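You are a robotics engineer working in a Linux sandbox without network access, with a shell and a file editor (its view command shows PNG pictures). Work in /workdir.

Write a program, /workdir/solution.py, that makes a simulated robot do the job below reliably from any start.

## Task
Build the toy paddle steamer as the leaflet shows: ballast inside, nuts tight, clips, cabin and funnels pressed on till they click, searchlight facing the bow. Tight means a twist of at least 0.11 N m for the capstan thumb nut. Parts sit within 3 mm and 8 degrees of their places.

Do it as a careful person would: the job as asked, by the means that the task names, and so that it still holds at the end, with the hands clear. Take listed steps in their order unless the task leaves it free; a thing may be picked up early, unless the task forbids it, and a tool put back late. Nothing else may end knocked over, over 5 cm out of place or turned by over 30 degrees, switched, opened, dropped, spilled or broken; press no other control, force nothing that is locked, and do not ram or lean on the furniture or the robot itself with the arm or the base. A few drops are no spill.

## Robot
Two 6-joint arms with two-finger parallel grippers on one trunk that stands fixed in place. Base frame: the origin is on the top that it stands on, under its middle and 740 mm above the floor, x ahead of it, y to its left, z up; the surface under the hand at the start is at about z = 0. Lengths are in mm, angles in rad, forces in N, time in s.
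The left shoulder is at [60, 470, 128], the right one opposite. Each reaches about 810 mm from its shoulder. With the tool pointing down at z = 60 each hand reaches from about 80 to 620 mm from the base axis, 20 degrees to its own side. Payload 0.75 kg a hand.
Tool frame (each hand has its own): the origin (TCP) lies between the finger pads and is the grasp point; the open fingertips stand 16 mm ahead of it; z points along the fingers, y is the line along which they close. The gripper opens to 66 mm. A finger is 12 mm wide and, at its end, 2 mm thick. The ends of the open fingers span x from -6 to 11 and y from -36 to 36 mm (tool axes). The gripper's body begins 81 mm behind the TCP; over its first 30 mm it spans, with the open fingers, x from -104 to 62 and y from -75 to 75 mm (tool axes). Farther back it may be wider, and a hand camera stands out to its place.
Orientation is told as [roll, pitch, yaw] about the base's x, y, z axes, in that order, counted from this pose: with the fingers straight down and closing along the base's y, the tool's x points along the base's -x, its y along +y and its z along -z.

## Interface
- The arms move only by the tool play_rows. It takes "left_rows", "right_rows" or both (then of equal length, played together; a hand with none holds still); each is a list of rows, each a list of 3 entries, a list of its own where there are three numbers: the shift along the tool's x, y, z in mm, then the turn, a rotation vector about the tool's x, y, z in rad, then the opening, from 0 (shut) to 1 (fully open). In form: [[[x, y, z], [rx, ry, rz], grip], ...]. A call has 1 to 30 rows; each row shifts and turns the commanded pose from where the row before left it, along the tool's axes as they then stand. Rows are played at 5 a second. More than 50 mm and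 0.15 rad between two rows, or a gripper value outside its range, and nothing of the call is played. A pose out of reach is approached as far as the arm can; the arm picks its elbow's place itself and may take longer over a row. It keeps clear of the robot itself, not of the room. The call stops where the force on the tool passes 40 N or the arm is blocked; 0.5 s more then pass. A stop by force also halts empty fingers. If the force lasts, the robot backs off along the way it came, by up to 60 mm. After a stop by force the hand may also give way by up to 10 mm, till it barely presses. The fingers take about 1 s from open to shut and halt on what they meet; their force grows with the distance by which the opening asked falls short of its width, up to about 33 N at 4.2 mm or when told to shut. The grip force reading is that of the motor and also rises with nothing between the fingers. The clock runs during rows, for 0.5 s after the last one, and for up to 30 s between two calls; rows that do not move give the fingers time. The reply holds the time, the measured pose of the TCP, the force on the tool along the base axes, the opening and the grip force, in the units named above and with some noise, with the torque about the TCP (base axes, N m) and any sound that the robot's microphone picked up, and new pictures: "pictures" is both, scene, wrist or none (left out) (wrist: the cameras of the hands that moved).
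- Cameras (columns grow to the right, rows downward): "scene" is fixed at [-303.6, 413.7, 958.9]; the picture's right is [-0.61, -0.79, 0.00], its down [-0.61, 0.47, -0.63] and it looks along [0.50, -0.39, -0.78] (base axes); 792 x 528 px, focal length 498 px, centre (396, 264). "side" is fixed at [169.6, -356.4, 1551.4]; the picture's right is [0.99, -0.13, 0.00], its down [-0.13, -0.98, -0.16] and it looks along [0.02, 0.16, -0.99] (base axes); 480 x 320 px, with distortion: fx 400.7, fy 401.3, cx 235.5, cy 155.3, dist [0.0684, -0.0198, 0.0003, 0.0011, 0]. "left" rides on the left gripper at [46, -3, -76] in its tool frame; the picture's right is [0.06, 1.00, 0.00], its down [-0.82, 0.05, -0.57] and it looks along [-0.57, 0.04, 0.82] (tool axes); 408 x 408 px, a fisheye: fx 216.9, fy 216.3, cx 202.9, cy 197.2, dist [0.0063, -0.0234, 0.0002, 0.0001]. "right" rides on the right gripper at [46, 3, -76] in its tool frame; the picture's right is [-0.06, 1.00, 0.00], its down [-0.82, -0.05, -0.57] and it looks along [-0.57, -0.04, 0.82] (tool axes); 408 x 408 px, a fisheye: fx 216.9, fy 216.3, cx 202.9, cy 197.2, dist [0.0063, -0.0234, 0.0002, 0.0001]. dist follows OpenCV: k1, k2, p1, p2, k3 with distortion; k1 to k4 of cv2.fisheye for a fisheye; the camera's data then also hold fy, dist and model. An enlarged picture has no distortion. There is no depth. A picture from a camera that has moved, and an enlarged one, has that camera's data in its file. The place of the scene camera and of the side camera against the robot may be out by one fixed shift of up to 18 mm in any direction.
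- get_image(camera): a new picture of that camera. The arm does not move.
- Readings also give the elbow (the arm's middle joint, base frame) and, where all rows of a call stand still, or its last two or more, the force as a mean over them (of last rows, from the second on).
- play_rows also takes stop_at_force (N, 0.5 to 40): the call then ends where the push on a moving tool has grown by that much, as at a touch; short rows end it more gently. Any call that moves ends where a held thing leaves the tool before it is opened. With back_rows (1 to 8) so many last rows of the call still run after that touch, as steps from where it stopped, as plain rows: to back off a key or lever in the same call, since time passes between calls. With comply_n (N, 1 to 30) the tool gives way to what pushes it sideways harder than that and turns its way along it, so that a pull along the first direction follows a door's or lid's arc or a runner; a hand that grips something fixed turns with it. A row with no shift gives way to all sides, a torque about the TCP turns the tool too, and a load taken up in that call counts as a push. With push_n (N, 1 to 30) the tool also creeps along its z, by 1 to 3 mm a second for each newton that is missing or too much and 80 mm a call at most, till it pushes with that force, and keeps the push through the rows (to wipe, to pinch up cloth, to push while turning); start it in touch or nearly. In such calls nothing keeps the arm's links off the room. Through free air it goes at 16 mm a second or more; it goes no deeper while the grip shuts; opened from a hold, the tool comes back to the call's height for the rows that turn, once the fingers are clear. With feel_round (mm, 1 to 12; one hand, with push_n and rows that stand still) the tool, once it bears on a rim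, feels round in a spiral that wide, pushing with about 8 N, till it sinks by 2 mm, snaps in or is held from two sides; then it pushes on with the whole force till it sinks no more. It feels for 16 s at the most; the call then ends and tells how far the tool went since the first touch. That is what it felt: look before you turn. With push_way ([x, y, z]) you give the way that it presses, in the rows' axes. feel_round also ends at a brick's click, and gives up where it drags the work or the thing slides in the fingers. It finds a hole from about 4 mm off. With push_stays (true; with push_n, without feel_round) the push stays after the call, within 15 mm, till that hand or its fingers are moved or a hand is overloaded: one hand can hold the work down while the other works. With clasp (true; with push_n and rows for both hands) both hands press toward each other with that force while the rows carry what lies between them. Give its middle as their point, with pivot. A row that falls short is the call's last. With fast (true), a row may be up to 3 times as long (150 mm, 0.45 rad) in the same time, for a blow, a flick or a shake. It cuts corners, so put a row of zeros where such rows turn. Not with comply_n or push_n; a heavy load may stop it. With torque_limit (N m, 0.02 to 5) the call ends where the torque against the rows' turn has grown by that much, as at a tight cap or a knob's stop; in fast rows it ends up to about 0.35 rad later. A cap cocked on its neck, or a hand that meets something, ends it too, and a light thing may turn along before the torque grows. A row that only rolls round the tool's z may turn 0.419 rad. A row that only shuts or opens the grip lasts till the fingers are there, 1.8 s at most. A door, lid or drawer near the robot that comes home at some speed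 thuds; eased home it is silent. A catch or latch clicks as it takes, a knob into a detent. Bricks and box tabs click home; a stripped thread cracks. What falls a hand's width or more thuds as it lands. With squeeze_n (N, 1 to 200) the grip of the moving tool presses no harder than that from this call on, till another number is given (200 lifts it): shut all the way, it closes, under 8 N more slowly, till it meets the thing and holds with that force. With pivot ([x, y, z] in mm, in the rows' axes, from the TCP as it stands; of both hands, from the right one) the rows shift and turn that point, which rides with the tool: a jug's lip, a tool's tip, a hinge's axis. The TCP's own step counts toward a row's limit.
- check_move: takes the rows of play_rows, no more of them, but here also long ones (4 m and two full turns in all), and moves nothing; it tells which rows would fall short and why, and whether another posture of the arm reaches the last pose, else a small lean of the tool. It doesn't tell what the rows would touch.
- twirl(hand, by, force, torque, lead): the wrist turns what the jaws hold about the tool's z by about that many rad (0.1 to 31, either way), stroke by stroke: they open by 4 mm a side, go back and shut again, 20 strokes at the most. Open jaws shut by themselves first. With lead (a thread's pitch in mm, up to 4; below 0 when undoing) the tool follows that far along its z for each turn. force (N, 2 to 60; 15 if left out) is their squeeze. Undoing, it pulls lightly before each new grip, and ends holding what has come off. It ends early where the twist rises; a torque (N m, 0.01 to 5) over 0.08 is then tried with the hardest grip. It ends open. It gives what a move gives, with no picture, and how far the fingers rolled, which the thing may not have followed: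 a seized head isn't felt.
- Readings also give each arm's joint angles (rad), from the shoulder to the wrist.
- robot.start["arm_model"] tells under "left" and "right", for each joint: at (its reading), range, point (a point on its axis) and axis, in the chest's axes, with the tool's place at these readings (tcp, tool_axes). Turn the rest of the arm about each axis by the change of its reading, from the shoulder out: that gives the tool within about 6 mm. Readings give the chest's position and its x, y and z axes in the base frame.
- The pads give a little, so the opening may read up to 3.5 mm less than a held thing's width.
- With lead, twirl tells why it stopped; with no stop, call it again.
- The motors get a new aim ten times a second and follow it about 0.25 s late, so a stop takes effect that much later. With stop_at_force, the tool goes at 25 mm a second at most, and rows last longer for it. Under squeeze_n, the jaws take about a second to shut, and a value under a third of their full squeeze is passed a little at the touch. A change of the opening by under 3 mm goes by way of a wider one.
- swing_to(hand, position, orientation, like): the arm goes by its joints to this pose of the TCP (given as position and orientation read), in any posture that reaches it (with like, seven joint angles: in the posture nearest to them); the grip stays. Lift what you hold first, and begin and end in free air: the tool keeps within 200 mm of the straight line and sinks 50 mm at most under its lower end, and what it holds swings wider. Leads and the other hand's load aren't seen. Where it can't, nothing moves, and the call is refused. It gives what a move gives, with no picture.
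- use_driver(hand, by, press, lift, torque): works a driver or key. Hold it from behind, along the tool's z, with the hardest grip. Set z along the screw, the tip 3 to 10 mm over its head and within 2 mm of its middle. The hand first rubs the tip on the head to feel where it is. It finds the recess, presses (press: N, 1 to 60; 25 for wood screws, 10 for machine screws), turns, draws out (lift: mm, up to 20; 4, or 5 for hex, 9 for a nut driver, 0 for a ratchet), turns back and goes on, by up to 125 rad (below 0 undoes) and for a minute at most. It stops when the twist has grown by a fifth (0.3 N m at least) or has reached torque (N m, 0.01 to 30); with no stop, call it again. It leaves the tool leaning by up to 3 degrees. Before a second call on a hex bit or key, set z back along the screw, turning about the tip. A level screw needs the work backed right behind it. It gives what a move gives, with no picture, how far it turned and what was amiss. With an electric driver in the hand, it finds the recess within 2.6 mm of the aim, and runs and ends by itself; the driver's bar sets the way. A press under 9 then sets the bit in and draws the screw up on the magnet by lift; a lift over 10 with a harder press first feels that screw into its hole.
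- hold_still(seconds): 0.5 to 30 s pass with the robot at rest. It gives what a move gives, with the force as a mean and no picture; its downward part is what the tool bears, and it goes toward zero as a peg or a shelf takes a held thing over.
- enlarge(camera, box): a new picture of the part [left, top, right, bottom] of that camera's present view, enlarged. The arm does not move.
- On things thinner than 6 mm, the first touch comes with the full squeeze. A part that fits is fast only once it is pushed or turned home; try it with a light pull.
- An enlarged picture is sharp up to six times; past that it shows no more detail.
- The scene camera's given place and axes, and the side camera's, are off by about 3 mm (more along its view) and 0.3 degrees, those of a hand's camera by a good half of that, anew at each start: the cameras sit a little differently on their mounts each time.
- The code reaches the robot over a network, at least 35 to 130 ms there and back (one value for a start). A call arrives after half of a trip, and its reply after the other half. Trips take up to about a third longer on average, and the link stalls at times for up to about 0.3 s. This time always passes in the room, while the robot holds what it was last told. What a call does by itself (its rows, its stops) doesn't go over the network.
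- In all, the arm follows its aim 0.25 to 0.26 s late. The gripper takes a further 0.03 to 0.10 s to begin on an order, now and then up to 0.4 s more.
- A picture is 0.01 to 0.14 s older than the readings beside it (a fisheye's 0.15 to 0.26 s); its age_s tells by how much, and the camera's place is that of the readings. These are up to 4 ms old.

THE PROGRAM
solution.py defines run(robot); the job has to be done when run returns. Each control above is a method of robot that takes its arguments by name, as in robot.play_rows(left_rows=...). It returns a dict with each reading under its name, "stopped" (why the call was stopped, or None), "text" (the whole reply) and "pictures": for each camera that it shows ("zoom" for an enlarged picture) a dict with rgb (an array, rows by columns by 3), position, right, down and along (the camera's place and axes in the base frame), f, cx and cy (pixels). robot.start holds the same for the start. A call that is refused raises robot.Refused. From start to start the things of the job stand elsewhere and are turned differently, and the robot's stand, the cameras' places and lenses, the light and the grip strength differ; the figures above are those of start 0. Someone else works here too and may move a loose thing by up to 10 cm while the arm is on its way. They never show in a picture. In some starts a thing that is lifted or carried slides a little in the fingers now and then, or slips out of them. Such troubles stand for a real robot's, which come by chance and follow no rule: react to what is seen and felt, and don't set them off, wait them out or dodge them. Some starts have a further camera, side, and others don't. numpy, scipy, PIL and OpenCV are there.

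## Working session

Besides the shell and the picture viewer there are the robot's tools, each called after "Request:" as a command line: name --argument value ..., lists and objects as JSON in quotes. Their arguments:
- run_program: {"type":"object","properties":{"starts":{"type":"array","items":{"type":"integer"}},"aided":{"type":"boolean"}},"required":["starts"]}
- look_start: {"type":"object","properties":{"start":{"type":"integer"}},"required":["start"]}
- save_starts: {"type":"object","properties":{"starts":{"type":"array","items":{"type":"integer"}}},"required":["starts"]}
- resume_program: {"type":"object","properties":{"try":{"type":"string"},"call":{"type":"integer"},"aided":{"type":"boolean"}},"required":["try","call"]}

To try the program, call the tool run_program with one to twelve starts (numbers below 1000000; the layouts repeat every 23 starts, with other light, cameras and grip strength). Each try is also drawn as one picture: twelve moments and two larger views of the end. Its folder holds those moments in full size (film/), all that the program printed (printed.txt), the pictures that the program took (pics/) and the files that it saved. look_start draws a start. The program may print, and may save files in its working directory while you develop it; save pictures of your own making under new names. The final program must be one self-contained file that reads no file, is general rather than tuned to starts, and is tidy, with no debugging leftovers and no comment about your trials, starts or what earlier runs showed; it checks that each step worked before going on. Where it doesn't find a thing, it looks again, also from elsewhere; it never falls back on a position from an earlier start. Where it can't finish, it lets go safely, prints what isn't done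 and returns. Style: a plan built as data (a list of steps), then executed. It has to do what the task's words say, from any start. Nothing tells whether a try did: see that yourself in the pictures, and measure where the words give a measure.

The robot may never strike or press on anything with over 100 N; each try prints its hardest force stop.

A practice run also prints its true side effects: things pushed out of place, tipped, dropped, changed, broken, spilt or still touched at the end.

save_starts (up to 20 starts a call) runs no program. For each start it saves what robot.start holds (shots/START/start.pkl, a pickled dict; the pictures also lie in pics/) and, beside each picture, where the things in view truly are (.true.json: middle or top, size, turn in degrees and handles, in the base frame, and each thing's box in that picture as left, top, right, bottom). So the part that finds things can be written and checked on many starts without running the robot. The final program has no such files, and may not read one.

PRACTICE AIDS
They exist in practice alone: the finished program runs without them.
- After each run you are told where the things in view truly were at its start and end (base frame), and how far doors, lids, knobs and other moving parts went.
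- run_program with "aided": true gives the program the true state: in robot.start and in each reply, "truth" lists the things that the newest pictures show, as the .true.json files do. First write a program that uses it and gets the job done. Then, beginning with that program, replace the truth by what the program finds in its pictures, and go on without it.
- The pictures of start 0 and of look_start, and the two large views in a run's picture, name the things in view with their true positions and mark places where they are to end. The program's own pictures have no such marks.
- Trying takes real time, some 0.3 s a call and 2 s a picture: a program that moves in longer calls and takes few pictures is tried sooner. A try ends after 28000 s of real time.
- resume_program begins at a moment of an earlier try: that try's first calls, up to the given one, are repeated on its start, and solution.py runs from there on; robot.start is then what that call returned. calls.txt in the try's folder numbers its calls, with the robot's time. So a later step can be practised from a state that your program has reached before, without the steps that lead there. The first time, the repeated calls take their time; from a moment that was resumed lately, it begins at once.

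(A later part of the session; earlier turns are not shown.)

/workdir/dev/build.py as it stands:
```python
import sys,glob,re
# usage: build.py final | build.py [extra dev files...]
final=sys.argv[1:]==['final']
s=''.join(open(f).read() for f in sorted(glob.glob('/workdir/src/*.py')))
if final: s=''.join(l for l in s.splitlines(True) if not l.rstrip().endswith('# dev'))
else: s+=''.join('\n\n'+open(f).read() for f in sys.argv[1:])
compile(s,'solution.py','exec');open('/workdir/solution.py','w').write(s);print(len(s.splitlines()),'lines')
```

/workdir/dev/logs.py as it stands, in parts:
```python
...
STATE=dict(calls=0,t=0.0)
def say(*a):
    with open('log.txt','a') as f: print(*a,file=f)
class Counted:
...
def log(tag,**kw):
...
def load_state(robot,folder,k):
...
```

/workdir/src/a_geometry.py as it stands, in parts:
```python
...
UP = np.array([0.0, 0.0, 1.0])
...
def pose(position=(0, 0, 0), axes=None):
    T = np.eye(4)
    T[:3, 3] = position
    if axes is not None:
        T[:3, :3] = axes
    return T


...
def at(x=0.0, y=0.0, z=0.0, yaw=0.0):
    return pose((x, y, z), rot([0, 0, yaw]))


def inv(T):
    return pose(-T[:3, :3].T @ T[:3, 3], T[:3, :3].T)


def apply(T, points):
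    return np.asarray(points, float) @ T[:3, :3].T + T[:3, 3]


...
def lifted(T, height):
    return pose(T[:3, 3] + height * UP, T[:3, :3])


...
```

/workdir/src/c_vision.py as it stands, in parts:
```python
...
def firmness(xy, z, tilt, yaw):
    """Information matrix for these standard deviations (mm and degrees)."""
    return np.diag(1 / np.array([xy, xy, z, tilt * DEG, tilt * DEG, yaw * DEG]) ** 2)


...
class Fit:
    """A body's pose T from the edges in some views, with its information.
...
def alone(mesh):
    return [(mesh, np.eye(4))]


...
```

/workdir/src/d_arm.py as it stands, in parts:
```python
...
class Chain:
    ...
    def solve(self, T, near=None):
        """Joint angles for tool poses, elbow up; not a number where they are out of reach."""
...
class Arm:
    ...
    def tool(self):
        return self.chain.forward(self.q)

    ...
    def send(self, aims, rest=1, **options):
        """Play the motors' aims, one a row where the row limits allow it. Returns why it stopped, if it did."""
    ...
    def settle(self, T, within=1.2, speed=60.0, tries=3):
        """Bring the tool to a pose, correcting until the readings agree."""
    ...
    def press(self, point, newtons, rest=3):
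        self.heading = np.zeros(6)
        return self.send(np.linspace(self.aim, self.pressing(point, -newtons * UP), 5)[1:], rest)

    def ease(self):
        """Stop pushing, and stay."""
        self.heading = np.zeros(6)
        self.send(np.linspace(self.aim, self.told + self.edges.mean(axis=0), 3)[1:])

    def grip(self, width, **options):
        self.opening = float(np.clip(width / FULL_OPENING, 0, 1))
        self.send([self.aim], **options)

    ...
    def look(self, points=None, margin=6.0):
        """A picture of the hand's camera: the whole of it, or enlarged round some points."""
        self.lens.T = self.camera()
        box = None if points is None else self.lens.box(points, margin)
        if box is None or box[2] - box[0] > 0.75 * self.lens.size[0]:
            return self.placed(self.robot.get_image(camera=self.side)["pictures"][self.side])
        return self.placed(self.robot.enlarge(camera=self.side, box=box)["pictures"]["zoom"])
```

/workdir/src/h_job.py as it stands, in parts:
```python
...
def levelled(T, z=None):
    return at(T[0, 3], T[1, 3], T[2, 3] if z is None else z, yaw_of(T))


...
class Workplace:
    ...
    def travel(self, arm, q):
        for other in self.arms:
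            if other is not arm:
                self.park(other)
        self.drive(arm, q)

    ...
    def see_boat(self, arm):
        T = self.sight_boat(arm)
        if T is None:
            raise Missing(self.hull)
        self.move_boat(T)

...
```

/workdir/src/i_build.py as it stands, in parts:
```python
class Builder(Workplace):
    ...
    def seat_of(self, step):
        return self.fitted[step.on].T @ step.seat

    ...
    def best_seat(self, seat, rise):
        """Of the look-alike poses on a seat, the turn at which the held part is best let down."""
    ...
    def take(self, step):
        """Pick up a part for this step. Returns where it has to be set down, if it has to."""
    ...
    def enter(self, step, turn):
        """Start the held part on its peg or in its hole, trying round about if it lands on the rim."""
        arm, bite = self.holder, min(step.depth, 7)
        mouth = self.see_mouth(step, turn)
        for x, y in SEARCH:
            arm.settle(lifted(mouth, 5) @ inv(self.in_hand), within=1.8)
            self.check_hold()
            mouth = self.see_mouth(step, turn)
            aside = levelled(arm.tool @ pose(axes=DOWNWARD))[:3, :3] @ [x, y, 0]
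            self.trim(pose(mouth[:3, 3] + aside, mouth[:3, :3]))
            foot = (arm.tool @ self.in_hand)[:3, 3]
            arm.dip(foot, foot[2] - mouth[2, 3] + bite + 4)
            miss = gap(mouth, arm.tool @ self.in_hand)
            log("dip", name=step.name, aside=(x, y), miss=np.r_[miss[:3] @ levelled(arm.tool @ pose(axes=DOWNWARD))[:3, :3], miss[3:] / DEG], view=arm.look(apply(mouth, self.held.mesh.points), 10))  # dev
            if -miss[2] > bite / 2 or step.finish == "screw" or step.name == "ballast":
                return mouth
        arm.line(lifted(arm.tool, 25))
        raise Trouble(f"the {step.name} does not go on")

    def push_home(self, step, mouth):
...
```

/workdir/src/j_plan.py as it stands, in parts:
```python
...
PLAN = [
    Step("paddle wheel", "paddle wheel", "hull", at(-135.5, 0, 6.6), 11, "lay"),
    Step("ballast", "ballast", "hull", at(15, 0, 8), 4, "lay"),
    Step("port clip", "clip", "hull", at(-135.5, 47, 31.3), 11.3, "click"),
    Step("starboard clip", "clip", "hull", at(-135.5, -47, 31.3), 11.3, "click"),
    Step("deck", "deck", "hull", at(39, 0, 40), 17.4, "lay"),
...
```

```bash
cd /workdir; tail -n +13 runs/016_start5/log.txt | cut -c1-170 | head -220
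```

```text
start c306 q6=0.053 lag=8 [316.3  45.4  82.3] F [ 2. -4.  3.] M [0.13, 0.04, 0.03] w 22.5 27.2 
[('oat hull', [321.0, -21.0, 29.0], [0.0, 58.0], -90.0, 0), ('humb nut', [234.0, 132.0, 14.0], [0.0, 27.0], 23.0, 0)]
roll c309 q6=0.447 lag=14 [315.8  47.1  80.4] F [-3.  4. -1.] M [-0.23, -0.14, 0.06] w 23.3 7.1 
roll c310 q6=0.850 lag=11 [315.8  47.1  80.3] F [-0. -1.  2.] M [-0.06, -0.02, 0.02] w 23.3 7.0 
roll c311 q6=1.248 lag=13 [315.8  47.1  80.2] F [-3.  4.  1.] M [-0.15, -0.04, 0.04] w 23.3 6.6 
roll c312 q6=1.649 lag=11 [315.9  47.1  80.2] F [-4.  6. -2.] M [-0.22, -0.09, 0.06] w 23.3 7.1 
roll c313 q6=2.049 lag=12 [315.9  47.2  80.1] F [-1.  0.  1.] M [-0.04, 0.01, 0.05] w 23.3 7.0 
roll c314 q6=2.450 lag=10 [316.   47.3  80. ] F [-4.  6. -1.] M [-0.2, -0.07, 0.05] w 23.3 7.2 
[('oat hull', [321.0, -20.0, 29.0], [0.0, 58.0], -90.0, 0), ('humb nut', [234.0, 132.0, 14.0], [0.0, 27.0], 23.0, 0)]
back c319 q6=-2.703 lag=3 [317.1  47.9  80.4] F [-1.  1. -1.] M [-0.15, -0.07, 0.01] w 33.3 0.0 
#12 t516 c320 nut name=nut at=[318.93,38.11,82.36] support=0.81
settled c323 q6=-2.710 lag=-0 [318.   37.5  92.3] F [ 1. -1.  3.] M [0.13, 0.14, -0.01] w 33.3 0.2 
grip c324 q6=-2.712 lag=1 [316.9  37.4  88.3] F [-0.  1.  2.] M [0.22, 0.06, -0.01] w 0.1 21.1 
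press c325 q6=-2.712 lag=3 [316.8  37.3  87.5] F [-3.  5. -0.] M [-0.23, -0.05, -0.03] w 0.1 21.3 
roll c326 q6=-2.318 lag=9 [315.5  36.4  86.7] F [-3.  4.  0.] M [-0.21, -0.1, 0.03] w 0.1 21.1 
roll c327 q6=-1.920 lag=11 [314.8  35.9  86. ] F [ 2. -5.  5.] M [0.26, 0.09, -0.01] w 0.1 20.8 
roll c328 q6=-1.518 lag=10 [314.   35.9  85.6] F [-3.  2.  0.] M [-0.21, -0.16, 0.04] w 0.1 21.7 
roll c329 q6=-1.114 lag=5 [314.6  36.9  85.3] F [ 1. -2.  2.] M [0.12, 0.15, 0.05] w 0.1 20.9 
roll c330 q6=-0.719 lag=10 [314.5  37.   85.2] F [-2.  1.  2.] M [0.14, 0.14, 0.0] w 0.1 21.3 
roll c331 q6=-0.317 lag=8 [313.6  36.3  85.3] F [-1. -2.  2.] M [0.08, 0.05, 0.05] w 0.1 21.2 
roll c332 q6=0.080 lag=12 [313.5  36.3  85.2] F [-1. -1.  2.] M [-0.03, 0.03, 0.05] w 0.1 21.2 
roll c333 q6=0.481 lag=10 [313.5  36.3  85.1] F [-2.  1.  0.] M [-0.08, -0.01, 0.09] w 0.1 21.1 
roll c334 q6=0.879 lag=12 [313.8  36.6  85. ] F [-1.  0.  1.] M [-0.1, 0.01, 0.03] w 0.1 21.4 
roll c335 q6=1.283 lag=8 [314.   36.8  84.8] F [-0. -2.  2.] M [-0.01, 0.06, 0.02] w 0.1 21.7 
roll c336 q6=1.681 lag=10 [314.4  37.2  84.4] F [-1.  0.  1.] M [-0.05, 0.01, 0.07] w 0.1 21.6 
roll c337 q6=2.085 lag=6 [315.2  37.9  84.7] F [ 1. -2.  2.] M [0.18, 0.04, 0.0] w 0.1 21.3 
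roll c338 q6=2.482 lag=10 [315.5  38.1  84.6] F [-2.  3.  0.] M [-0.15, -0.08, 0.04] w 0.1 21.0 
[('oat hull', [328.0, -10.0, 29.0], [0.0, 58.0], -93.0, 0), ('humb nut', [234.0, 132.0, 14.0], [0.0, 27.0], 23.0, 0)]
back c343 q6=-2.698 lag=-2 [315.9  36.9  85.6] F [ 1. -1.  1.] M [-0.01, 0.0, 0.02] w 33.3 0.1 
#13 t559 c344 nut name=nut at=[318.23,36.59,81.41] support=0.53
settled c347 q6=-2.696 lag=1 [317.7  39.2  89.5] F [ 1. -2.  3.] M [0.05, 0.0, -0.04] w 33.3 0.0 
grip c348 q6=-2.695 lag=0 [318.2  40.4  85.8] F [-1.  1.  1.] M [0.15, 0.13, 0.05] w 0.0 0.1 
press c349 q6=-2.691 lag=-3 [318.1  40.8  84.9] F [-2.  2.  0.] M [-0.17, -0.12, -0.01] w 0.0 0.0 
roll c350 q6=-2.299 lag=5 [318.6  41.1  84.7] F [-1.  2.  1.] M [0.17, 0.16, 0.01] w 0.0 0.0 
roll c351 q6=-1.897 lag=3 [317.7  42.   84.6] F [-4.  6. -1.] M [-0.15, -0.1, -0.01] w 0.0 0.0 
roll c352 q6=-1.504 lag=10 [318.4  42.5  84.5] F [-2.  3. -0.] M [0.14, 0.16, 0.07] w 0.0 0.0 
roll c353 q6=-1.101 lag=6 [318.3  42.2  84.3] F [-1.  2.  1.] M [0.15, 0.08, 0.01] w 0.0 0.0 
roll c354 q6=-0.697 lag=2 [318.3  42.1  84. ] F [ 1. -2.  2.] M [0.15, 0.06, 0.01] w 0.0 0.0 
roll c355 q6=-0.300 lag=6 [318.2  42.   83.6] F [ 2. -3.  2.] M [0.14, 0.06, 0.01] w 0.0 0.1 
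roll c356 q6=0.102 lag=4 [318.1  42.5  83.7] F [-5.  8. -1.] M [-0.05, -0.04, 0.02] w 0.0 0.0 
roll c357 q6=0.497 lag=9 [318.1  42.3  83.6] F [-0. -0.  1.] M [0.16, 0.07, 0.0] w 0.0 0.0 
roll c358 q6=0.902 lag=4 [318.2  42.3  83.6] F [-2.  4.  0.] M [0.04, 0.02, 0.01] w 0.0 0.0 
roll c359 q6=1.305 lag=1 [318.4  42.2  83.4] F [ 1. -2.  2.] M [0.18, 0.03, 0.03] w 0.0 0.0 
roll c360 q6=1.700 lag=5 [318.2  42.2  83.3] F [ 1. -2.  2.] M [0.18, 0.09, 0.01] w 0.0 0.0 
roll c361 q6=2.103 lag=3 [318.2  42.3  83.1] F [0. 0. 1.] M [0.07, 0.02, 0.03] w 0.0 0.0 
roll c362 q6=2.504 lag=1 [318.2  42.4  83. ] F [ 0. -1.  1.] M [0.09, 0.04, 0.0] w 0.0 0.1 
[('oat hull', [328.0, 4.0, 29.0], [0.0, 58.0], -93.0, 0), ('humb nut', [234.0, 132.0, 14.0], [0.0, 27.0], 23.0, 0)]
back c367 q6=-2.691 lag=-9 [319.6  42.2  84.3] F [ 0. -1. -0.] M [-0.13, -0.03, 0.0] w 33.2 0.0 
#14 t602 c368 nut name=nut at=[316.06,43.12,73.64] support=0.5
settled c370 q6=-2.697 lag=-3 [316.1  42.5  83.2] F [ 5. -9. -1.] M [0.04, -0.03, -0.01] w 33.2 0.1 
grip c371 q6=-2.697 lag=-3 [314.5  42.6  84.5] F [ 2. -4. -2.] M [-0.16, -0.14, -0.01] w 0.4 0.0 
press c372 q6=-2.697 lag=0 [313.3  43.2  82.1] F [ 3. -5.  2.] M [0.2, 0.03, -0.01] w 0.4 0.0 
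roll c373 q6=-2.303 lag=5 [313.3  43.6  82.1] F [-2.  3. -1.] M [-0.2, -0.12, -0.01] w 0.4 0.0 
roll c374 q6=-1.899 lag=2 [313.2  43.8  80.9] F [ 3. -6.  2.] M [0.21, 0.12, 0.01] w 0.4 0.0 
roll c375 q6=-1.505 lag=8 [312.7  45.   80.5] F [-0.  1. -1.] M [0.01, 0.01, 0.02] w 0.4 0.1 
roll c376 q6=-1.105 lag=7 [312.7  44.9  80.6] F [-1.  1. -0.] M [0.04, -0.04, 0.0] w 0.4 0.1 
roll c377 q6=-0.702 lag=5 [313.   45.   80.7] F [-1.  1. -0.] M [0.0, -0.02, 0.01] w 0.4 0.1 
roll c378 q6=-0.301 lag=4 [312.5  44.7  80.6] F [ 0. -1.  1.] M [0.14, 0.13, 0.02] w 0.4 0.1 
roll c379 q6=0.101 lag=2 [313.   44.8  80.7] F [-2.  4. -1.] M [0.03, 0.04, 0.05] w 0.4 0.0 
roll c380 q6=0.500 lag=3 [313.1  44.9  80.6] F [ 1. -2.  1.] M [0.14, 0.1, 0.06] w 0.4 0.0 
roll c381 q6=0.899 lag=3 [313.7  45.1  80.6] F [-3.  4. -1.] M [0.0, 0.07, 0.03] w 0.4 0.0 
roll c382 q6=1.302 lag=1 [313.3  44.7  80.6] F [ 1. -2.  1.] M [0.11, 0.11, 0.05] w 0.4 0.0 
roll c383 q6=1.702 lag=1 [313.5  44.9  80.5] F [ 0. -1.  1.] M [0.17, 0.07, 0.02] w 0.4 0.0 
roll c384 q6=2.099 lag=4 [313.6  44.8  80.4] F [ 0. -1.  1.] M [0.18, 0.05, 0.02] w 0.4 0.1 
roll c385 q6=2.503 lag=-0 [313.5  44.8  80.4] F [ 0. -1.  1.] M [0.14, 0.04, 0.0] w 0.4 0.1 
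[('oat hull', [324.0, 12.0, 29.0], [0.0, 58.0], -92.0, 0), ('humb nut', [234.0, 132.0, 14.0], [0.0, 27.0], 23.0, 0)]
back c390 q6=-2.691 lag=-9 [312.3  44.5  79.6] F [-0.  0. -1.] M [0.06, 0.01, -0.02] w 33.0 0.0 
#15 t642 c391 nut name=nut at=[310.08,41.97,69.64] support=0.56
settled c392 q6=-2.694 lag=-6 [310.2  42.6  79.5] F [-3.  6. -0.] M [-0.05, -0.05, -0.07] w 33.0 0.0 
grip c393 q6=-2.697 lag=-3 [309.7  41.9  79.7] F [-3.  6. -1.] M [-0.07, -0.01, 0.0] w 0.3 20.3 
press c394 q6=-2.696 lag=-5 [308.7  43.3  77.7] F [ 3. -5.  2.] M [0.12, 0.11, -0.04] w 0.3 20.5 
roll c395 q6=-2.305 lag=4 [308.4  44.2  77.6] F [-0. -0.  1.] M [0.16, 0.12, 0.04] w 0.3 20.3 
roll c396 q6=-1.900 lag=-1 [308.8  44.1  77.5] F [ 0. -1.  1.] M [0.19, 0.11, 0.01] w 0.3 20.1 
roll c397 q6=-1.500 lag=-0 [308.3  43.7  77.5] F [0. 0. 0.] M [0.04, 0.04, 0.02] w 0.3 20.7 
roll c398 q6=-1.102 lag=1 [308.7  43.9  77.5] F [-0.  1.  0.] M [0.12, 0.04, -0.01] w 0.3 20.2 
roll c399 q6=-0.702 lag=2 [308.5  44.1  78.7] F [-3.  5. -1.] M [-0.09, -0.1, 0.02] w 0.3 20.2 
roll c400 q6=-0.305 lag=5 [308.   43.6  78.6] F [ 0. -0.  1.] M [0.09, 0.07, 0.04] w 0.3 20.4 
roll c401 q6=0.093 lag=6 [308.5  43.6  78.3] F [0. 0. 0.] M [0.08, 0.15, 0.03] w 0.3 20.3 
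roll c402 q6=0.502 lag=-2 [308.6  43.6  78.2] F [ 1. -1.  1.] M [0.18, 0.14, 0.04] w 0.3 20.2 
roll c403 q6=0.900 lag=-0 [308.7  43.6  78.1] F [ 0. -1.  1.] M [0.1, 0.14, 0.04] w 0.3 19.8 
roll c404 q6=1.299 lag=1 [308.7  42.6  78.2] F [ 2. -3.  2.] M [0.16, 0.17, 0.04] w 0.3 20.4 
roll c405 q6=1.696 lag=3 [308.5  43.4  78.3] F [ 0. -0.  1.] M [0.16, 0.11, 0.02] w 0.3 20.5 
roll c406 q6=2.099 lag=1 [308.8  43.5  78.7] F [-2.  4. -0.] M [0.21, 0.04, 0.03] w 0.3 20.2 
roll c407 q6=2.497 lag=3 [308.8  43.4  78.1] F [ 2. -2.  1.] M [0.06, 0.05, 0.01] w 0.3 20.7 
[('oat hull', [321.0, 16.0, 29.0], [0.0, 58.0], -91.0, 0), ('humb nut', [234.0, 132.0, 14.0], [0.0, 27.0], 23.0, 0)]
back c412 q6=-2.697 lag=-3 [308.5  43.7  79. ] F [-1.  2. -2.] M [-0.08, 0.01, -0.02] w 33.0 0.0 
#16 t682 c413 nut name=nut at=[308.29,43.59,68.26] support=0.54
settled c414 q6=-2.699 lag=-5 [307.4  43.8  78.2] F [ 2. -2.  3.] M [0.15, 0.15, 0.0] w 33.0 0.0 
grip c415 q6=-2.699 lag=-5 [307.3  44.1  77.3] F [-1.  2.  1.] M [-0.09, 0.02, 0.02] w 0.1 0.0 
press c416 q6=-2.700 lag=-2 [307.3  44.6  77. ] F [-0. -0.  1.] M [0.06, 0.06, 0.0] w 0.1 0.1 
roll c417 q6=-2.306 lag=4 [306.8  44.3  76.9] F [-1.  1.  1.] M [-0.05, 0.04, 0.02] w 0.1 0.1 
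roll c418 q6=-1.911 lag=8 [307.3  44.6  76.9] F [-1.  3. -1.] M [-0.15, -0.1, 0.02] w 0.1 0.1 
roll c419 q6=-1.510 lag=7 [306.9  44.3  76.8] F [-2.  3. -0.] M [-0.19, -0.11, 0.0] w 0.1 0.2 
roll c420 q6=-1.105 lag=2 [307.1  44.4  76.8] F [-1.  3. -0.] M [-0.14, -0.06, 0.03] w 0.1 0.1 
roll c421 q6=-0.708 lag=5 [307.1  45.   76.8] F [-3.  5. -1.] M [-0.18, -0.11, 0.02] w 0.1 0.0 
roll c422 q6=-0.306 lag=4 [306.9  44.8  75.2] F [ 2. -4.  2.] M [0.19, 0.08, 0.01] w 0.1 0.1 
roll c423 q6=0.094 lag=4 [306.6  45.2  75.2] F [0. 0. 0.] M [0.09, 0.06, -0.01] w 0.1 0.1 
roll c424 q6=0.494 lag=3 [307.4  45.7  75.4] F [-0.  0.  1.] M [0.03, 0.06, 0.03] w 0.1 0.0 
roll c425 q6=0.894 lag=4 [307.5  45.7  75.4] F [ 0. -0.  1.] M [0.1, 0.11, 0.05] w 0.1 0.1 
roll c426 q6=1.297 lag=1 [307.5  45.4  75.3] F [ 0. -0.  0.] M [0.1, 0.1, 0.05] w 0.1 0.1 
roll c427 q6=1.693 lag=5 [307.4  45.4  75.3] F [ 3. -5.  5.] M [0.19, 0.07, 0.02] w 0.1 0.0 
roll c428 q6=2.096 lag=2 [307.8  45.5  75.8] F [-1.  2.  0.] M [0.14, 0.14, 0.03] w 0.2 0.1 
roll c429 q6=2.489 lag=9 [308.5  45.8  75.4] F [ 2. -2.  3.] M [0.17, 0.13, 0.04] w 0.1 0.1 
[('oat hull', [321.0, 16.0, 29.0], [0.0, 58.0], -91.0, 0), ('humb nut', [234.0, 132.0, 14.0], [0.0, 27.0], 23.0, 0)]
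back c434 q6=-2.693 lag=-7 [309.3  44.6  77.5] F [ 1. -2. -0.] M [0.25, 0.07, -0.01] w 33.5 0.1 
#17 t721 c435 nut name=nut at=[307.89,40.57,69.59] support=0.58
settled c438 q6=-2.704 lag=8 [306.4  41.2  77.8] F [-3.  4.  0.] M [-0.19, -0.03, 0.02] w 33.5 0.1 
grip c439 q6=-2.703 lag=7 [307.6  41.9  76.6] F [-0. -0.  2.] M [0.17, 0.16, 0.01] w 0.0 21.2 
press c440 q6=-2.702 lag=4 [308.4  42.4  76.7] F [ 0. -1.  1.] M [0.16, 0.17, 0.0] w 0.0 21.4 
roll c441 q6=-2.306 lag=7 [308.5  42.7  76.7] F [-2.  3. -0.] M [-0.06, 0.01, 0.0] w 0.0 21.2 
roll c442 q6=-1.904 lag=5 [308.6  42.5  75.7] F [-0.  0.  0.] M [-0.07, -0.01, 0.02] w 0.0 20.7 
roll c443 q6=-1.508 lag=9 [308.6  42.5  75.6] F [-1.  1. -0.] M [-0.1, -0.03, 0.03] w 0.0 21.8 
roll c444 q6=-1.105 lag=6 [308.5  42.9  75.8] F [-4.  6. -1.] M [-0.22, -0.12, -0.01] w 0.0 21.7 
roll c445 q6=-0.706 lag=7 [308.8  43.1  76.1] F [-3.  5. -1.] M [-0.18, -0.08, 0.03] w 0.0 20.6 
roll c446 q6=-0.305 lag=7 [309.2  42.7  76.1] F [-3.  5. -1.] M [-0.08, -0.1, 0.02] w 0.0 21.7 
roll c447 q6=0.095 lag=6 [309.2  42.7  76. ] F [ 0. -0.  1.] M [-0.02, 0.0, 0.01] w 0.0 21.6 
roll c448 q6=0.496 lag=6 [309.   42.4  76.1] F [-1.  3. -0.] M [0.23, 0.04, 0.01] w 0.0 21.3 
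roll c449 q6=0.894 lag=7 [309.1  42.6  76.1] F [-4.  5. -1.] M [-0.22, -0.1, 0.06] w 0.0 21.8 
roll c450 q6=1.296 lag=6 [308.8  42.2  76.1] F [ 1. -3.  1.] M [0.18, 0.11, 0.01] w 0.0 21.2 
roll c451 q6=1.691 lag=10 [309.2  42.6  76. ] F [-1.  2. -0.] M [-0.15, -0.09, 0.05] w 0.0 20.9 
roll c452 q6=2.090 lag=11 [309.3  42.7  76. ] F [-1.  2. -0.] M [-0.13, -0.11, 0.03] w 0.0 21.1 
roll c453 q6=2.495 lag=7 [309.2  42.7  75.8] F [-0. -0. -0.] M [-0.1, 0.0, 0.04] w 0.0 21.1 
[('oat hull', [318.0, 17.0, 29.0], [0.0, 58.0], -90.0, 0), ('humb nut', [234.0, 132.0, 14.0], [0.0, 27.0], 23.0, 0)]
back c458 q6=-2.704 lag=4 [311.1  42.2  78.6] F [ 2. -3.  1.] M [0.15, 0.12, -0.02] w 32.9 0.2 
#18 t764 c459 nut name=nut at=[307.94,41.45,69.05] support=0.56
settled c461 q6=-2.707 lag=-3 [308.6  41.9  79.6] F [ 1. -1.  1.] M [-0.02, -0.04, -0.02] w 32.9 0.0 
grip c462 q6=-2.707 lag=-3 [308.4  42.1  79.1] F [-1.  3.  1.] M [-0.19, -0.03, 0.0] w 0.0 0.0 
press c463 q6=-2.707 lag=0 [308.  43.  79.] F [-2.  4. -0.] M [-0.02, 0.02, 0.0] w 0.0 0.0 
roll c464 q6=-2.314 lag=6 [307.8  42.6  78.8] F [ 1. -1.  2.] M [0.1, 0.01, -0.01] w 0.0 0.0 
roll c465 q6=-1.912 lag=5 [308.   42.6  78.5] F [ 2. -3.  2.] M [0.15, 0.08, 0.04] w 0.0 0.1 
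roll c466 q6=-1.518 lag=11 [308.1  42.9  78.3] F [ 2. -3.  2.] M [0.09, 0.04, 0.02] w 0.0 0.0 
roll c467 q6=-1.114 lag=7 [308.   43.   78.1] F [ 1. -2.  1.] M [0.1, 0.04, 0.02] w 0.0 0.1 
roll c468 q6=-0.715 lag=8 [308.1  43.1  77.9] F [ 1. -2.  1.] M [0.07, 0.04, 0.02] w 0.0 0.1 
roll c469 q6=-0.313 lag=6 [307.9  43.   77.8] F [-0.  1.  0.] M [-0.09, -0.04, 0.04] w 0.0 0.0 
roll c470 q6=0.085 lag=7 [307.9  43.1  77.7] F [ 2. -2.  1.] M [0.05, 0.08, 0.04] w 0.0 0.1 
roll c471 q6=0.486 lag=7 [308.   43.3  77.6] F [-1.  1. -0.] M [-0.17, -0.13, 0.01] w 0.0 0.1 
roll c472 q6=0.886 lag=7 [308.   43.4  77.7] F [-3.  6. -1.] M [-0.16, -0.11, 0.04] w 0.0 0.1 
roll c473 q6=1.289 lag=4 [308.1  43.4  77.9] F [-3.  6. -1.] M [-0.22, -0.13, 0.02] w 0.0 0.0 
roll c474 q6=1.682 lag=10 [308.1  43.5  77.8] F [ 1. -2.  2.] M [0.07, 0.08, 0.02] w 0.0 0.1 
roll c475 q6=2.086 lag=7 [307.7  43.3  77. ] F [ 0. -1.  0.] M [-0.03, -0.02, 0.02] w 0.0 0.0 
roll c476 q6=2.484 lag=8 [307.9  43.4  77. ] F [-3.  5. -1.] M [-0.18, -0.1, -0.01] w 0.0 0.1 
[('oat hull', [318.0, 17.0, 29.0], [0.0, 58.0], -90.0, 0), ('humb nut', [234.0, 132.0, 14.0], [0.0, 27.0], 23.0, 0)]
back c481 q6=-2.695 lag=-5 [307.8  42.8  79.3] F [ 2. -3. -0.] M [0.13, 0.06, -0.04] w 32.8 0.2 
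#19 t805 c482 nut name=nut at=[306.77,38.72,71.44] support=0.56
settled c485 q6=-2.702 lag=7 [306.6  37.8  82.8] F [  6. -10.   1.] M [0.21, 0.1, -0.02] w 32.8 0.0 
grip c486 q6=-2.702 lag=7 [306.5  38.   83.1] F [ 4. -8. -0.] M [0.13, 0.06, -0.03] w 0.9 0.0 
press c487 q6=-2.699 lag=1 [305.7  40.   78.6] F [-0. -0. -0.] M [-0.26, -0.08, -0.02] w 0.9 0.0 
```

```bash
cd /workdir; head -12 runs/016_start5/log.txt | cut -c1-170; python3 dev/lg.py 016_start5 8 10 12 015_start5 8 10 12 w=1500
```

```text
#0 t0 c277 plan name=nut cost=0.0 lean=0.0 yaw=345.0 side=left at=[546.73,308.89,0.13] relay=None
#1 t458 c280 locate name=nut score=0.88 moved=[1.19,0.62,0.12,0.01,0.0,-0.0]
#2 t463 c284 close name=nut score=0.91 moved=[-0.18,-0.23,0.05,-0.0,0.0,-0.02]
#3 t469 c288 grip name=nut width=22.5 miss=[0.16,-1.08,-0.19,-0.0,0.0,0.0] shift=[0.3,0.81,0.5,0.0,-0.0,-0.0] text=
#4 t475 c291 boat support=0.85 seen=227 moved=[-2.37,1.6,-3.23,0.02,0.02,-0.01]
#5 t475 c292 held name=nut support=[0.93,0.93] seen=208 moved=[-0.16,-0.15,-0.54,-0.01,-0.0,0.0]
#6 t475 c292 mouth name=hull support=0.95 seen=107 moved=[-0.13,-0.4,-0.13,0.0,0.0,-0.0] hname=nut
#7 t478 c295 held name=nut support=[0.95,0.94] seen=208 moved=[0.1,-0.09,-0.12,-0.0,0.0,-0.0]
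#8 t478 c295 mouth name=hull support=1.0 seen=26 moved=[-0.01,-0.72,0.02,0.0,0.0,0.0] hname=nut
#9 t489 c303 trim tries=6 miss=[0.15,0.54,0.0,0.26,0.14,0.12] above=4.37
#10 t492 c305 dip name=nut aside=[0,0] miss=[1.04,-0.1,-0.05,0.51,0.13,0.28]
#11 t494 c306 press newtons=1.5 left=9.29 force=[1.98,-3.99,3.01] heard=
```

View /workdir/pics/m.png

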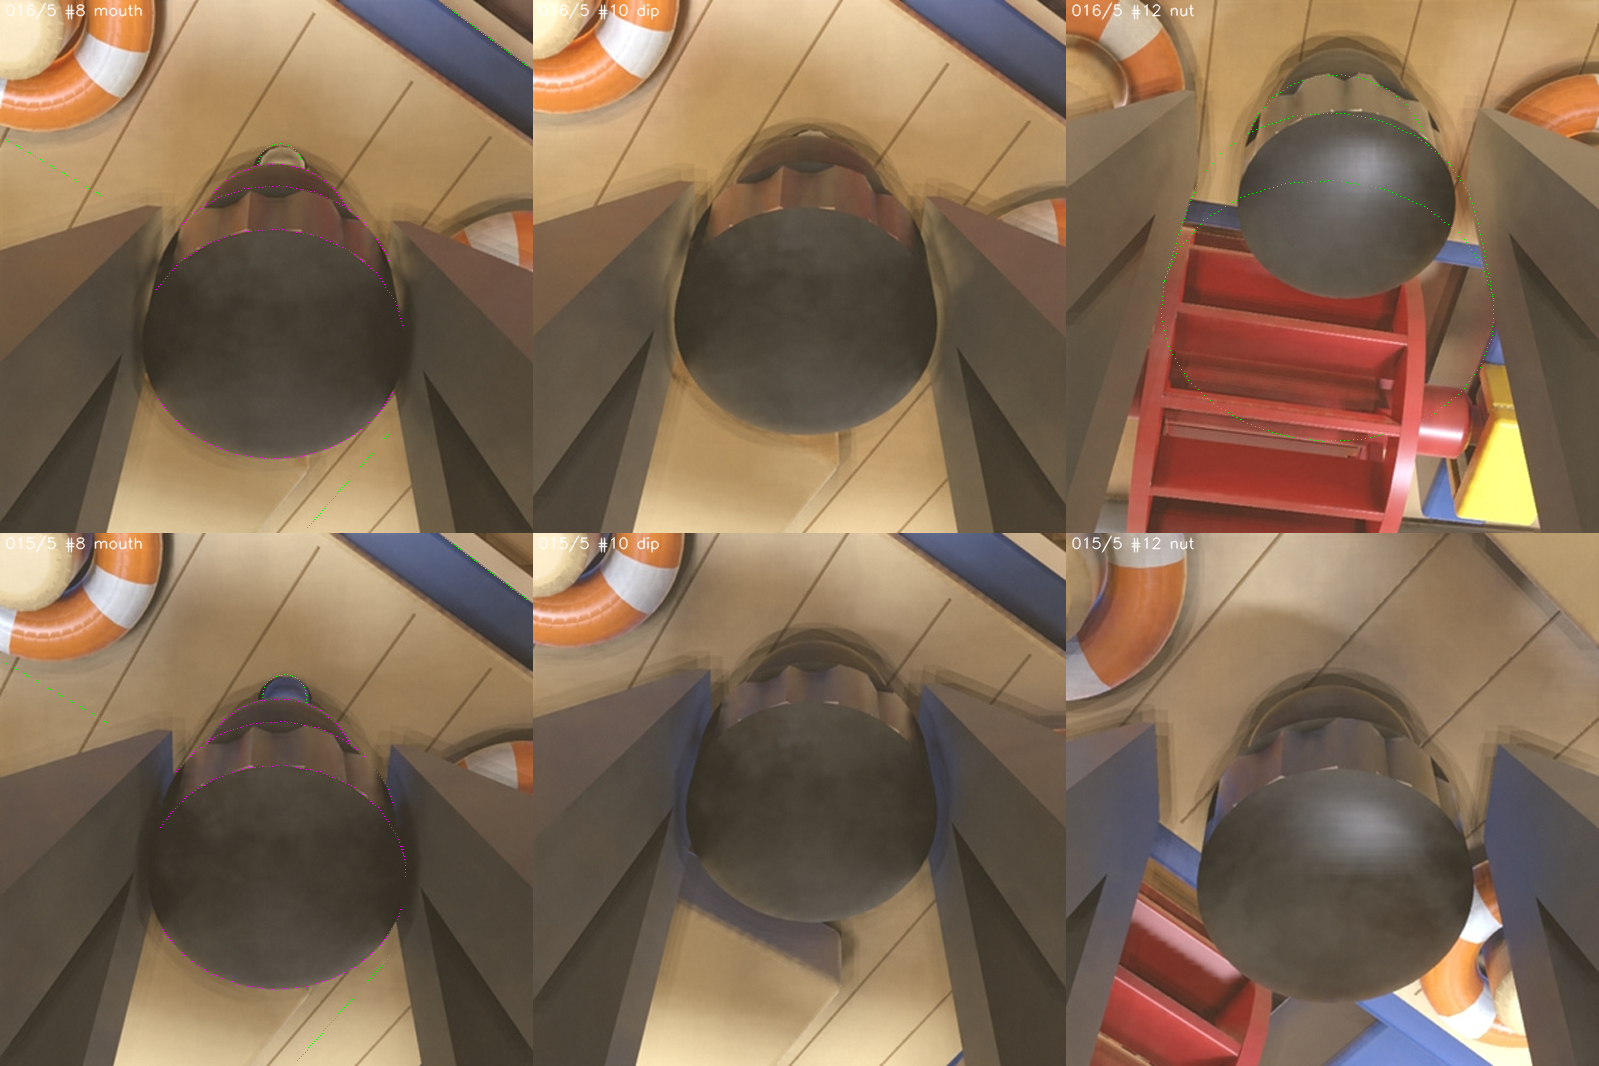

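```bash
cd /workdir; sed -i 's/ or step.finish == "screw" or step.name == "ballast":/ or step.name == "ballast":/' src/i_build.py; cat > dev/run16.py <<'E'
@guarded
def run(robot):
    job=load_state(Counted(robot),'/workdir/runs/014_start5',7);step=PLAN[7]
    job.take(step);arm=job.holder;thing=job.held
    turn=job.best_seat(job.seat_of(step),step.depth+25)
    job.travel(arm,arm.chain.solve(lifted(job.seat_of(step)@turn,step.depth+25)@inv(job.in_hand)));job.see_boat(arm)
    mouth=job.enter(step,turn);job.push_home(step,mouth)
    def truth():
        r=job.robot.get_image(camera=arm.side)
        return [(t['name'][-4:],t['centre'],t['yaw']) for t in r['truth'] if ('capstan' in t['name'] and t['centre'][2]>40) or 'hull' in t['name']]
    def note(tag): say(tag,f"c{STATE['calls']} q6={arm.told[5]:.2f} lag={(arm.aim[5]-arm.told[5])*1000:.0f}",arm.tool[:3,3].round(1),'M',arm.reply[arm.side+'_wrist_torque'][2],'w',arm.width,arm.heard)
    note('start');say(truth())
    squeeze=6;arm.grip(0,squeeze_n=squeeze);high=0
    for stroke in range(6):
        line=[]
        while arm.aim[5]<2.4:
            arm.send([arm.aim+[0,0,0,0,0,.4]],rest=2);M=arm.reply[arm.side+'_wrist_torque'][2]
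            line.append(f'{arm.tool[2,3]:.1f}/{M*100:.0f}/{(arm.aim[5]-arm.told[5])*1000:.0f}')
            if abs(M)>.095:
                high+=1;note('high');say(truth())
                if high%3==0:
                    squeeze+=4;say('squeeze',squeeze);arm.grip(0,squeeze_n=squeeze)
                    if squeeze>26: say(*line);return
        say(*line);say(truth())
        arm.ease();arm.grip(33);arm.send(np.linspace(arm.aim,np.r_[arm.aim[:5],-2.7],42)[1:],rest=2);note('back')
        thing.T=at(*arm.tool[:2,3],arm.tool[2,3]-29.7)
        view=arm.look(apply(thing.T,thing.mesh.points),10)
        fit=Fit([view],alone(thing.mesh),thing.T,firmness(3,2,1,10),screens=view.fingers,reach=(4,2.5,1.5,.8,.5))
        log('nut',view=view,name='nut',T=fit.T,at=fit.T[:3,3],support=fit.support)
        arm.settle(pose(levelled(fit.T)[:3,3]+29.7*UP,arm.tool[:3,:3]),within=1.0);note('settled')
        arm.grip(0);note('grip')
        if arm.width<15: return
        arm.press(arm.tool[:3,3],0.7);note('press')
E
python3 dev/build.py dev/logs.py dev/run16.py
```

```text
2064 lines
```

Request:
resume_program --try "014_start5" --call 277 --aided true

```text
start 5: the program ran to its end; ended at 561 s after 84 calls; force stops 0; side effects: boat capstan is still touched; picture: runs/017_start5/film.png
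truly, at the start (base frame, mm): toy boat hull middle [325.0, -25.0, 29.0], turned -90.0 degrees; ballast weight middle [337.0, 271.0, 12.0], turned -88.0 degrees; paddle wheel middle [48.0, 215.0, 29.0], turned -88.0 degrees; boat deck middle [425.0, 330.0, 15.0], turned -88.0 degrees; life ring middle [250.0, -267.0, 15.0], turned -90.0 degrees; life ring middle [250.0, -331.0, 15.0], turned -90.0 degrees; wheelhouse middle [466.0, -120.0, 14.0], turned -164.0 degrees; wheelhouse roof middle [626.0, -360.0, 11.0], turned 108.0 degrees; searchlight middle [288.0, -435.0, 20.0], turned 83.0 degrees; funnel crown middle [361.0, -528.0, 7.0], turned -90.0 degrees; funnel crown middle [462.0, -63.0, 7.0], turned -66.0 degrees; mast middle [390.0, -459.0, 56.0], turned -90.0 degrees; lookout basket middle [638.0, -267.0, 7.0], turned -85.0 degrees; pennant middle [268.0, -544.0, 9.0], turned -163.0 degrees; bearing clip middle [430.0, 81.0, 8.0], turned -21.0 degrees; bearing clip middle [189.0, 50.0, 8.0], turned 112.0 degrees
truly, at the end (base frame, mm): toy boat hull middle [320.0, -16.0, 29.0], turned -90.0 degrees; paddle wheel middle [320.0, 119.0, 36.0], turned -90.0 degrees; boat deck middle [320.0, -55.0, 51.0], turned -90.0 degrees; life ring middle [355.0, 54.0, 48.0], turned -48.0 degrees; life ring middle [285.0, 55.0, 48.0], turned -13.0 degrees; wheelhouse middle [466.0, -120.0, 14.0], turned -164.0 degrees; wheelhouse roof middle [626.0, -360.0, 11.0], turned 108.0 degrees; searchlight middle [288.0, -435.0, 20.0], turned 83.0 degrees; funnel crown middle [361.0, -528.0, 7.0], turned -90.0 degrees; funnel crown middle [462.0, -63.0, 7.0], turned -66.0 degrees; mast middle [390.0, -459.0, 56.0], turned -90.0 degrees; lookout basket middle [638.0, -267.0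, 7.0], turned -85.0 degrees; pennant middle [268.0, -544.0, 9.0], turned -163.0 degrees; bearing clip middle [367.0, 119.0, 40.0], turned 89.0 degrees; bearing clip middle [273.0, 119.0, 40.0], turned -90.0 degrees; capstan thumb nut middle [234.0, 132.0, 14.0], turned 23.0 degrees
FAILED Trouble('the nut does not go on') (1881, 'enter')
cpu 2 mem 167
```

```bash
cd /workdir; tail -n +9 runs/017_start5/log.txt | cut -c1-190 | head -90
```

```text
#8 t474 c292 mouth name=hull support=1.0 seen=23 moved=[-0.01,-0.61,0.01,0.0,-0.0,0.0] hname=nut
#9 t478 c295 trim tries=2 miss=[0.22,-0.12,0.0,-0.17,-0.43,0.4] above=5.89
#10 t480 c297 dip name=nut aside=[0,0] miss=[0.26,-0.12,-1.47,0.54,0.95,-0.0]
#11 t484 c300 held name=nut support=[0.93,0.94] seen=216 moved=[-0.19,0.18,0.0,-0.01,-0.02,-0.01]
#12 t484 c300 mouth name=hull support=0.71 seen=32 moved=[-0.03,-2.16,0.06,0.0,-0.0,-0.0] hname=nut
#13 t489 c304 trim tries=3 miss=[-0.24,-0.16,0.0,1.3,1.31,-0.17] above=12.9
#14 t492 c306 dip name=nut aside=[0.9,0.0] miss=[2.52,-0.11,1.38,-0.17,-0.64,0.04]
#15 t495 c309 held name=nut support=[0.92,0.93] seen=213 moved=[0.91,0.63,-0.17,-0.01,0.05,-0.01]
#16 t495 c309 mouth name=hull support=0.6 seen=32 moved=[-0.03,-1.74,0.04,0.0,-0.0,-0.0] hname=nut
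#17 t496 c310 trim tries=0 miss=[-0.18,0.07,0.0,-2.42,-1.09,-0.44] above=5.97
#18 t498 c312 dip name=nut aside=[-0.9,0.0] miss=[1.1,0.5,1.2,2.73,1.26,0.56]
#19 t500 c314 held name=nut support=[0.91,0.92] seen=215 moved=[1.92,0.11,-0.1,-0.01,0.08,0.0]
#20 t500 c314 mouth name=hull support=0.99 seen=40 moved=[-0.04,-3.15,0.11,0.0,-0.0,-0.0] hname=nut
#21 t511 c322 trim tries=6 miss=[-0.75,0.37,0.0,-3.62,-1.75,0.03] above=8.42
#22 t513 c324 dip name=nut aside=[0.0,0.8] miss=[2.02,0.78,0.38,4.23,2.07,-0.03]
#23 t515 c326 held name=nut support=[0.93,0.94] seen=213 moved=[1.22,-0.07,-0.38,-0.0,0.08,0.0]
#24 t515 c326 mouth name=hull support=0.83 seen=36 moved=[0.94,-1.95,0.09,0.0,0.0,-0.01] hname=nut
#25 t526 c334 trim tries=6 miss=[-0.36,-0.02,0.0,-3.29,-1.76,-0.25] above=8.12
#26 t528 c336 dip name=nut aside=[0.0,-0.8] miss=[4.1,-1.55,-0.86,3.7,1.96,0.25]
#27 t530 c338 held name=nut support=[0.93,0.94] seen=215 moved=[3.74,0.18,-1.1,-0.01,0.19,0.0]
#28 t530 c338 mouth name=hull support=0.79 seen=47 moved=[0.64,-1.66,0.28,0.0,-0.0,-0.01] hname=nut
#29 t541 c346 trim tries=6 miss=[0.09,0.74,0.0,-9.72,-5.0,-0.05] above=7.95
#30 t543 c348 dip name=nut aside=[1.7,0.0] miss=[4.98,-1.16,-2.27,10.3,5.49,0.0]
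#31 t549 c352 held name=nut support=[0.66,0.86] seen=224 moved=[3.16,0.29,-3.46,-0.0,0.18,0.01]
#32 t549 c352 mouth name=hull support=0.98 seen=25 moved=[0.48,2.32,-0.11,-0.0,0.0,-0.0] hname=nut
#33 t557 c358 trim tries=5 miss=[-0.32,-0.04,0.0,-10.02,-4.72,-0.13] above=5.27
#34 t560 c360 dip name=nut aside=[-1.7,0.0] miss=[-2.24,-0.31,-2.66,10.62,5.3,0.12]
Traceback (most recent call last):
  File "solution.py", line 2023, in run
    try: f(robot)
         ~^^^^^^^
  File "solution.py", line 2038, in run
    mouth=job.enter(step,turn);job.push_home(step,mouth)
  File "solution.py", line 1881, in enter
    raise Trouble(f"the {step.name} does not go on")
<run_path>.Trouble: the nut does not go on
```

```bash
cd /workdir; python3 dev/lg.py 017_start5 6 8 10 12 14 16 18 20 w=1600
```

```text
(no output)
```

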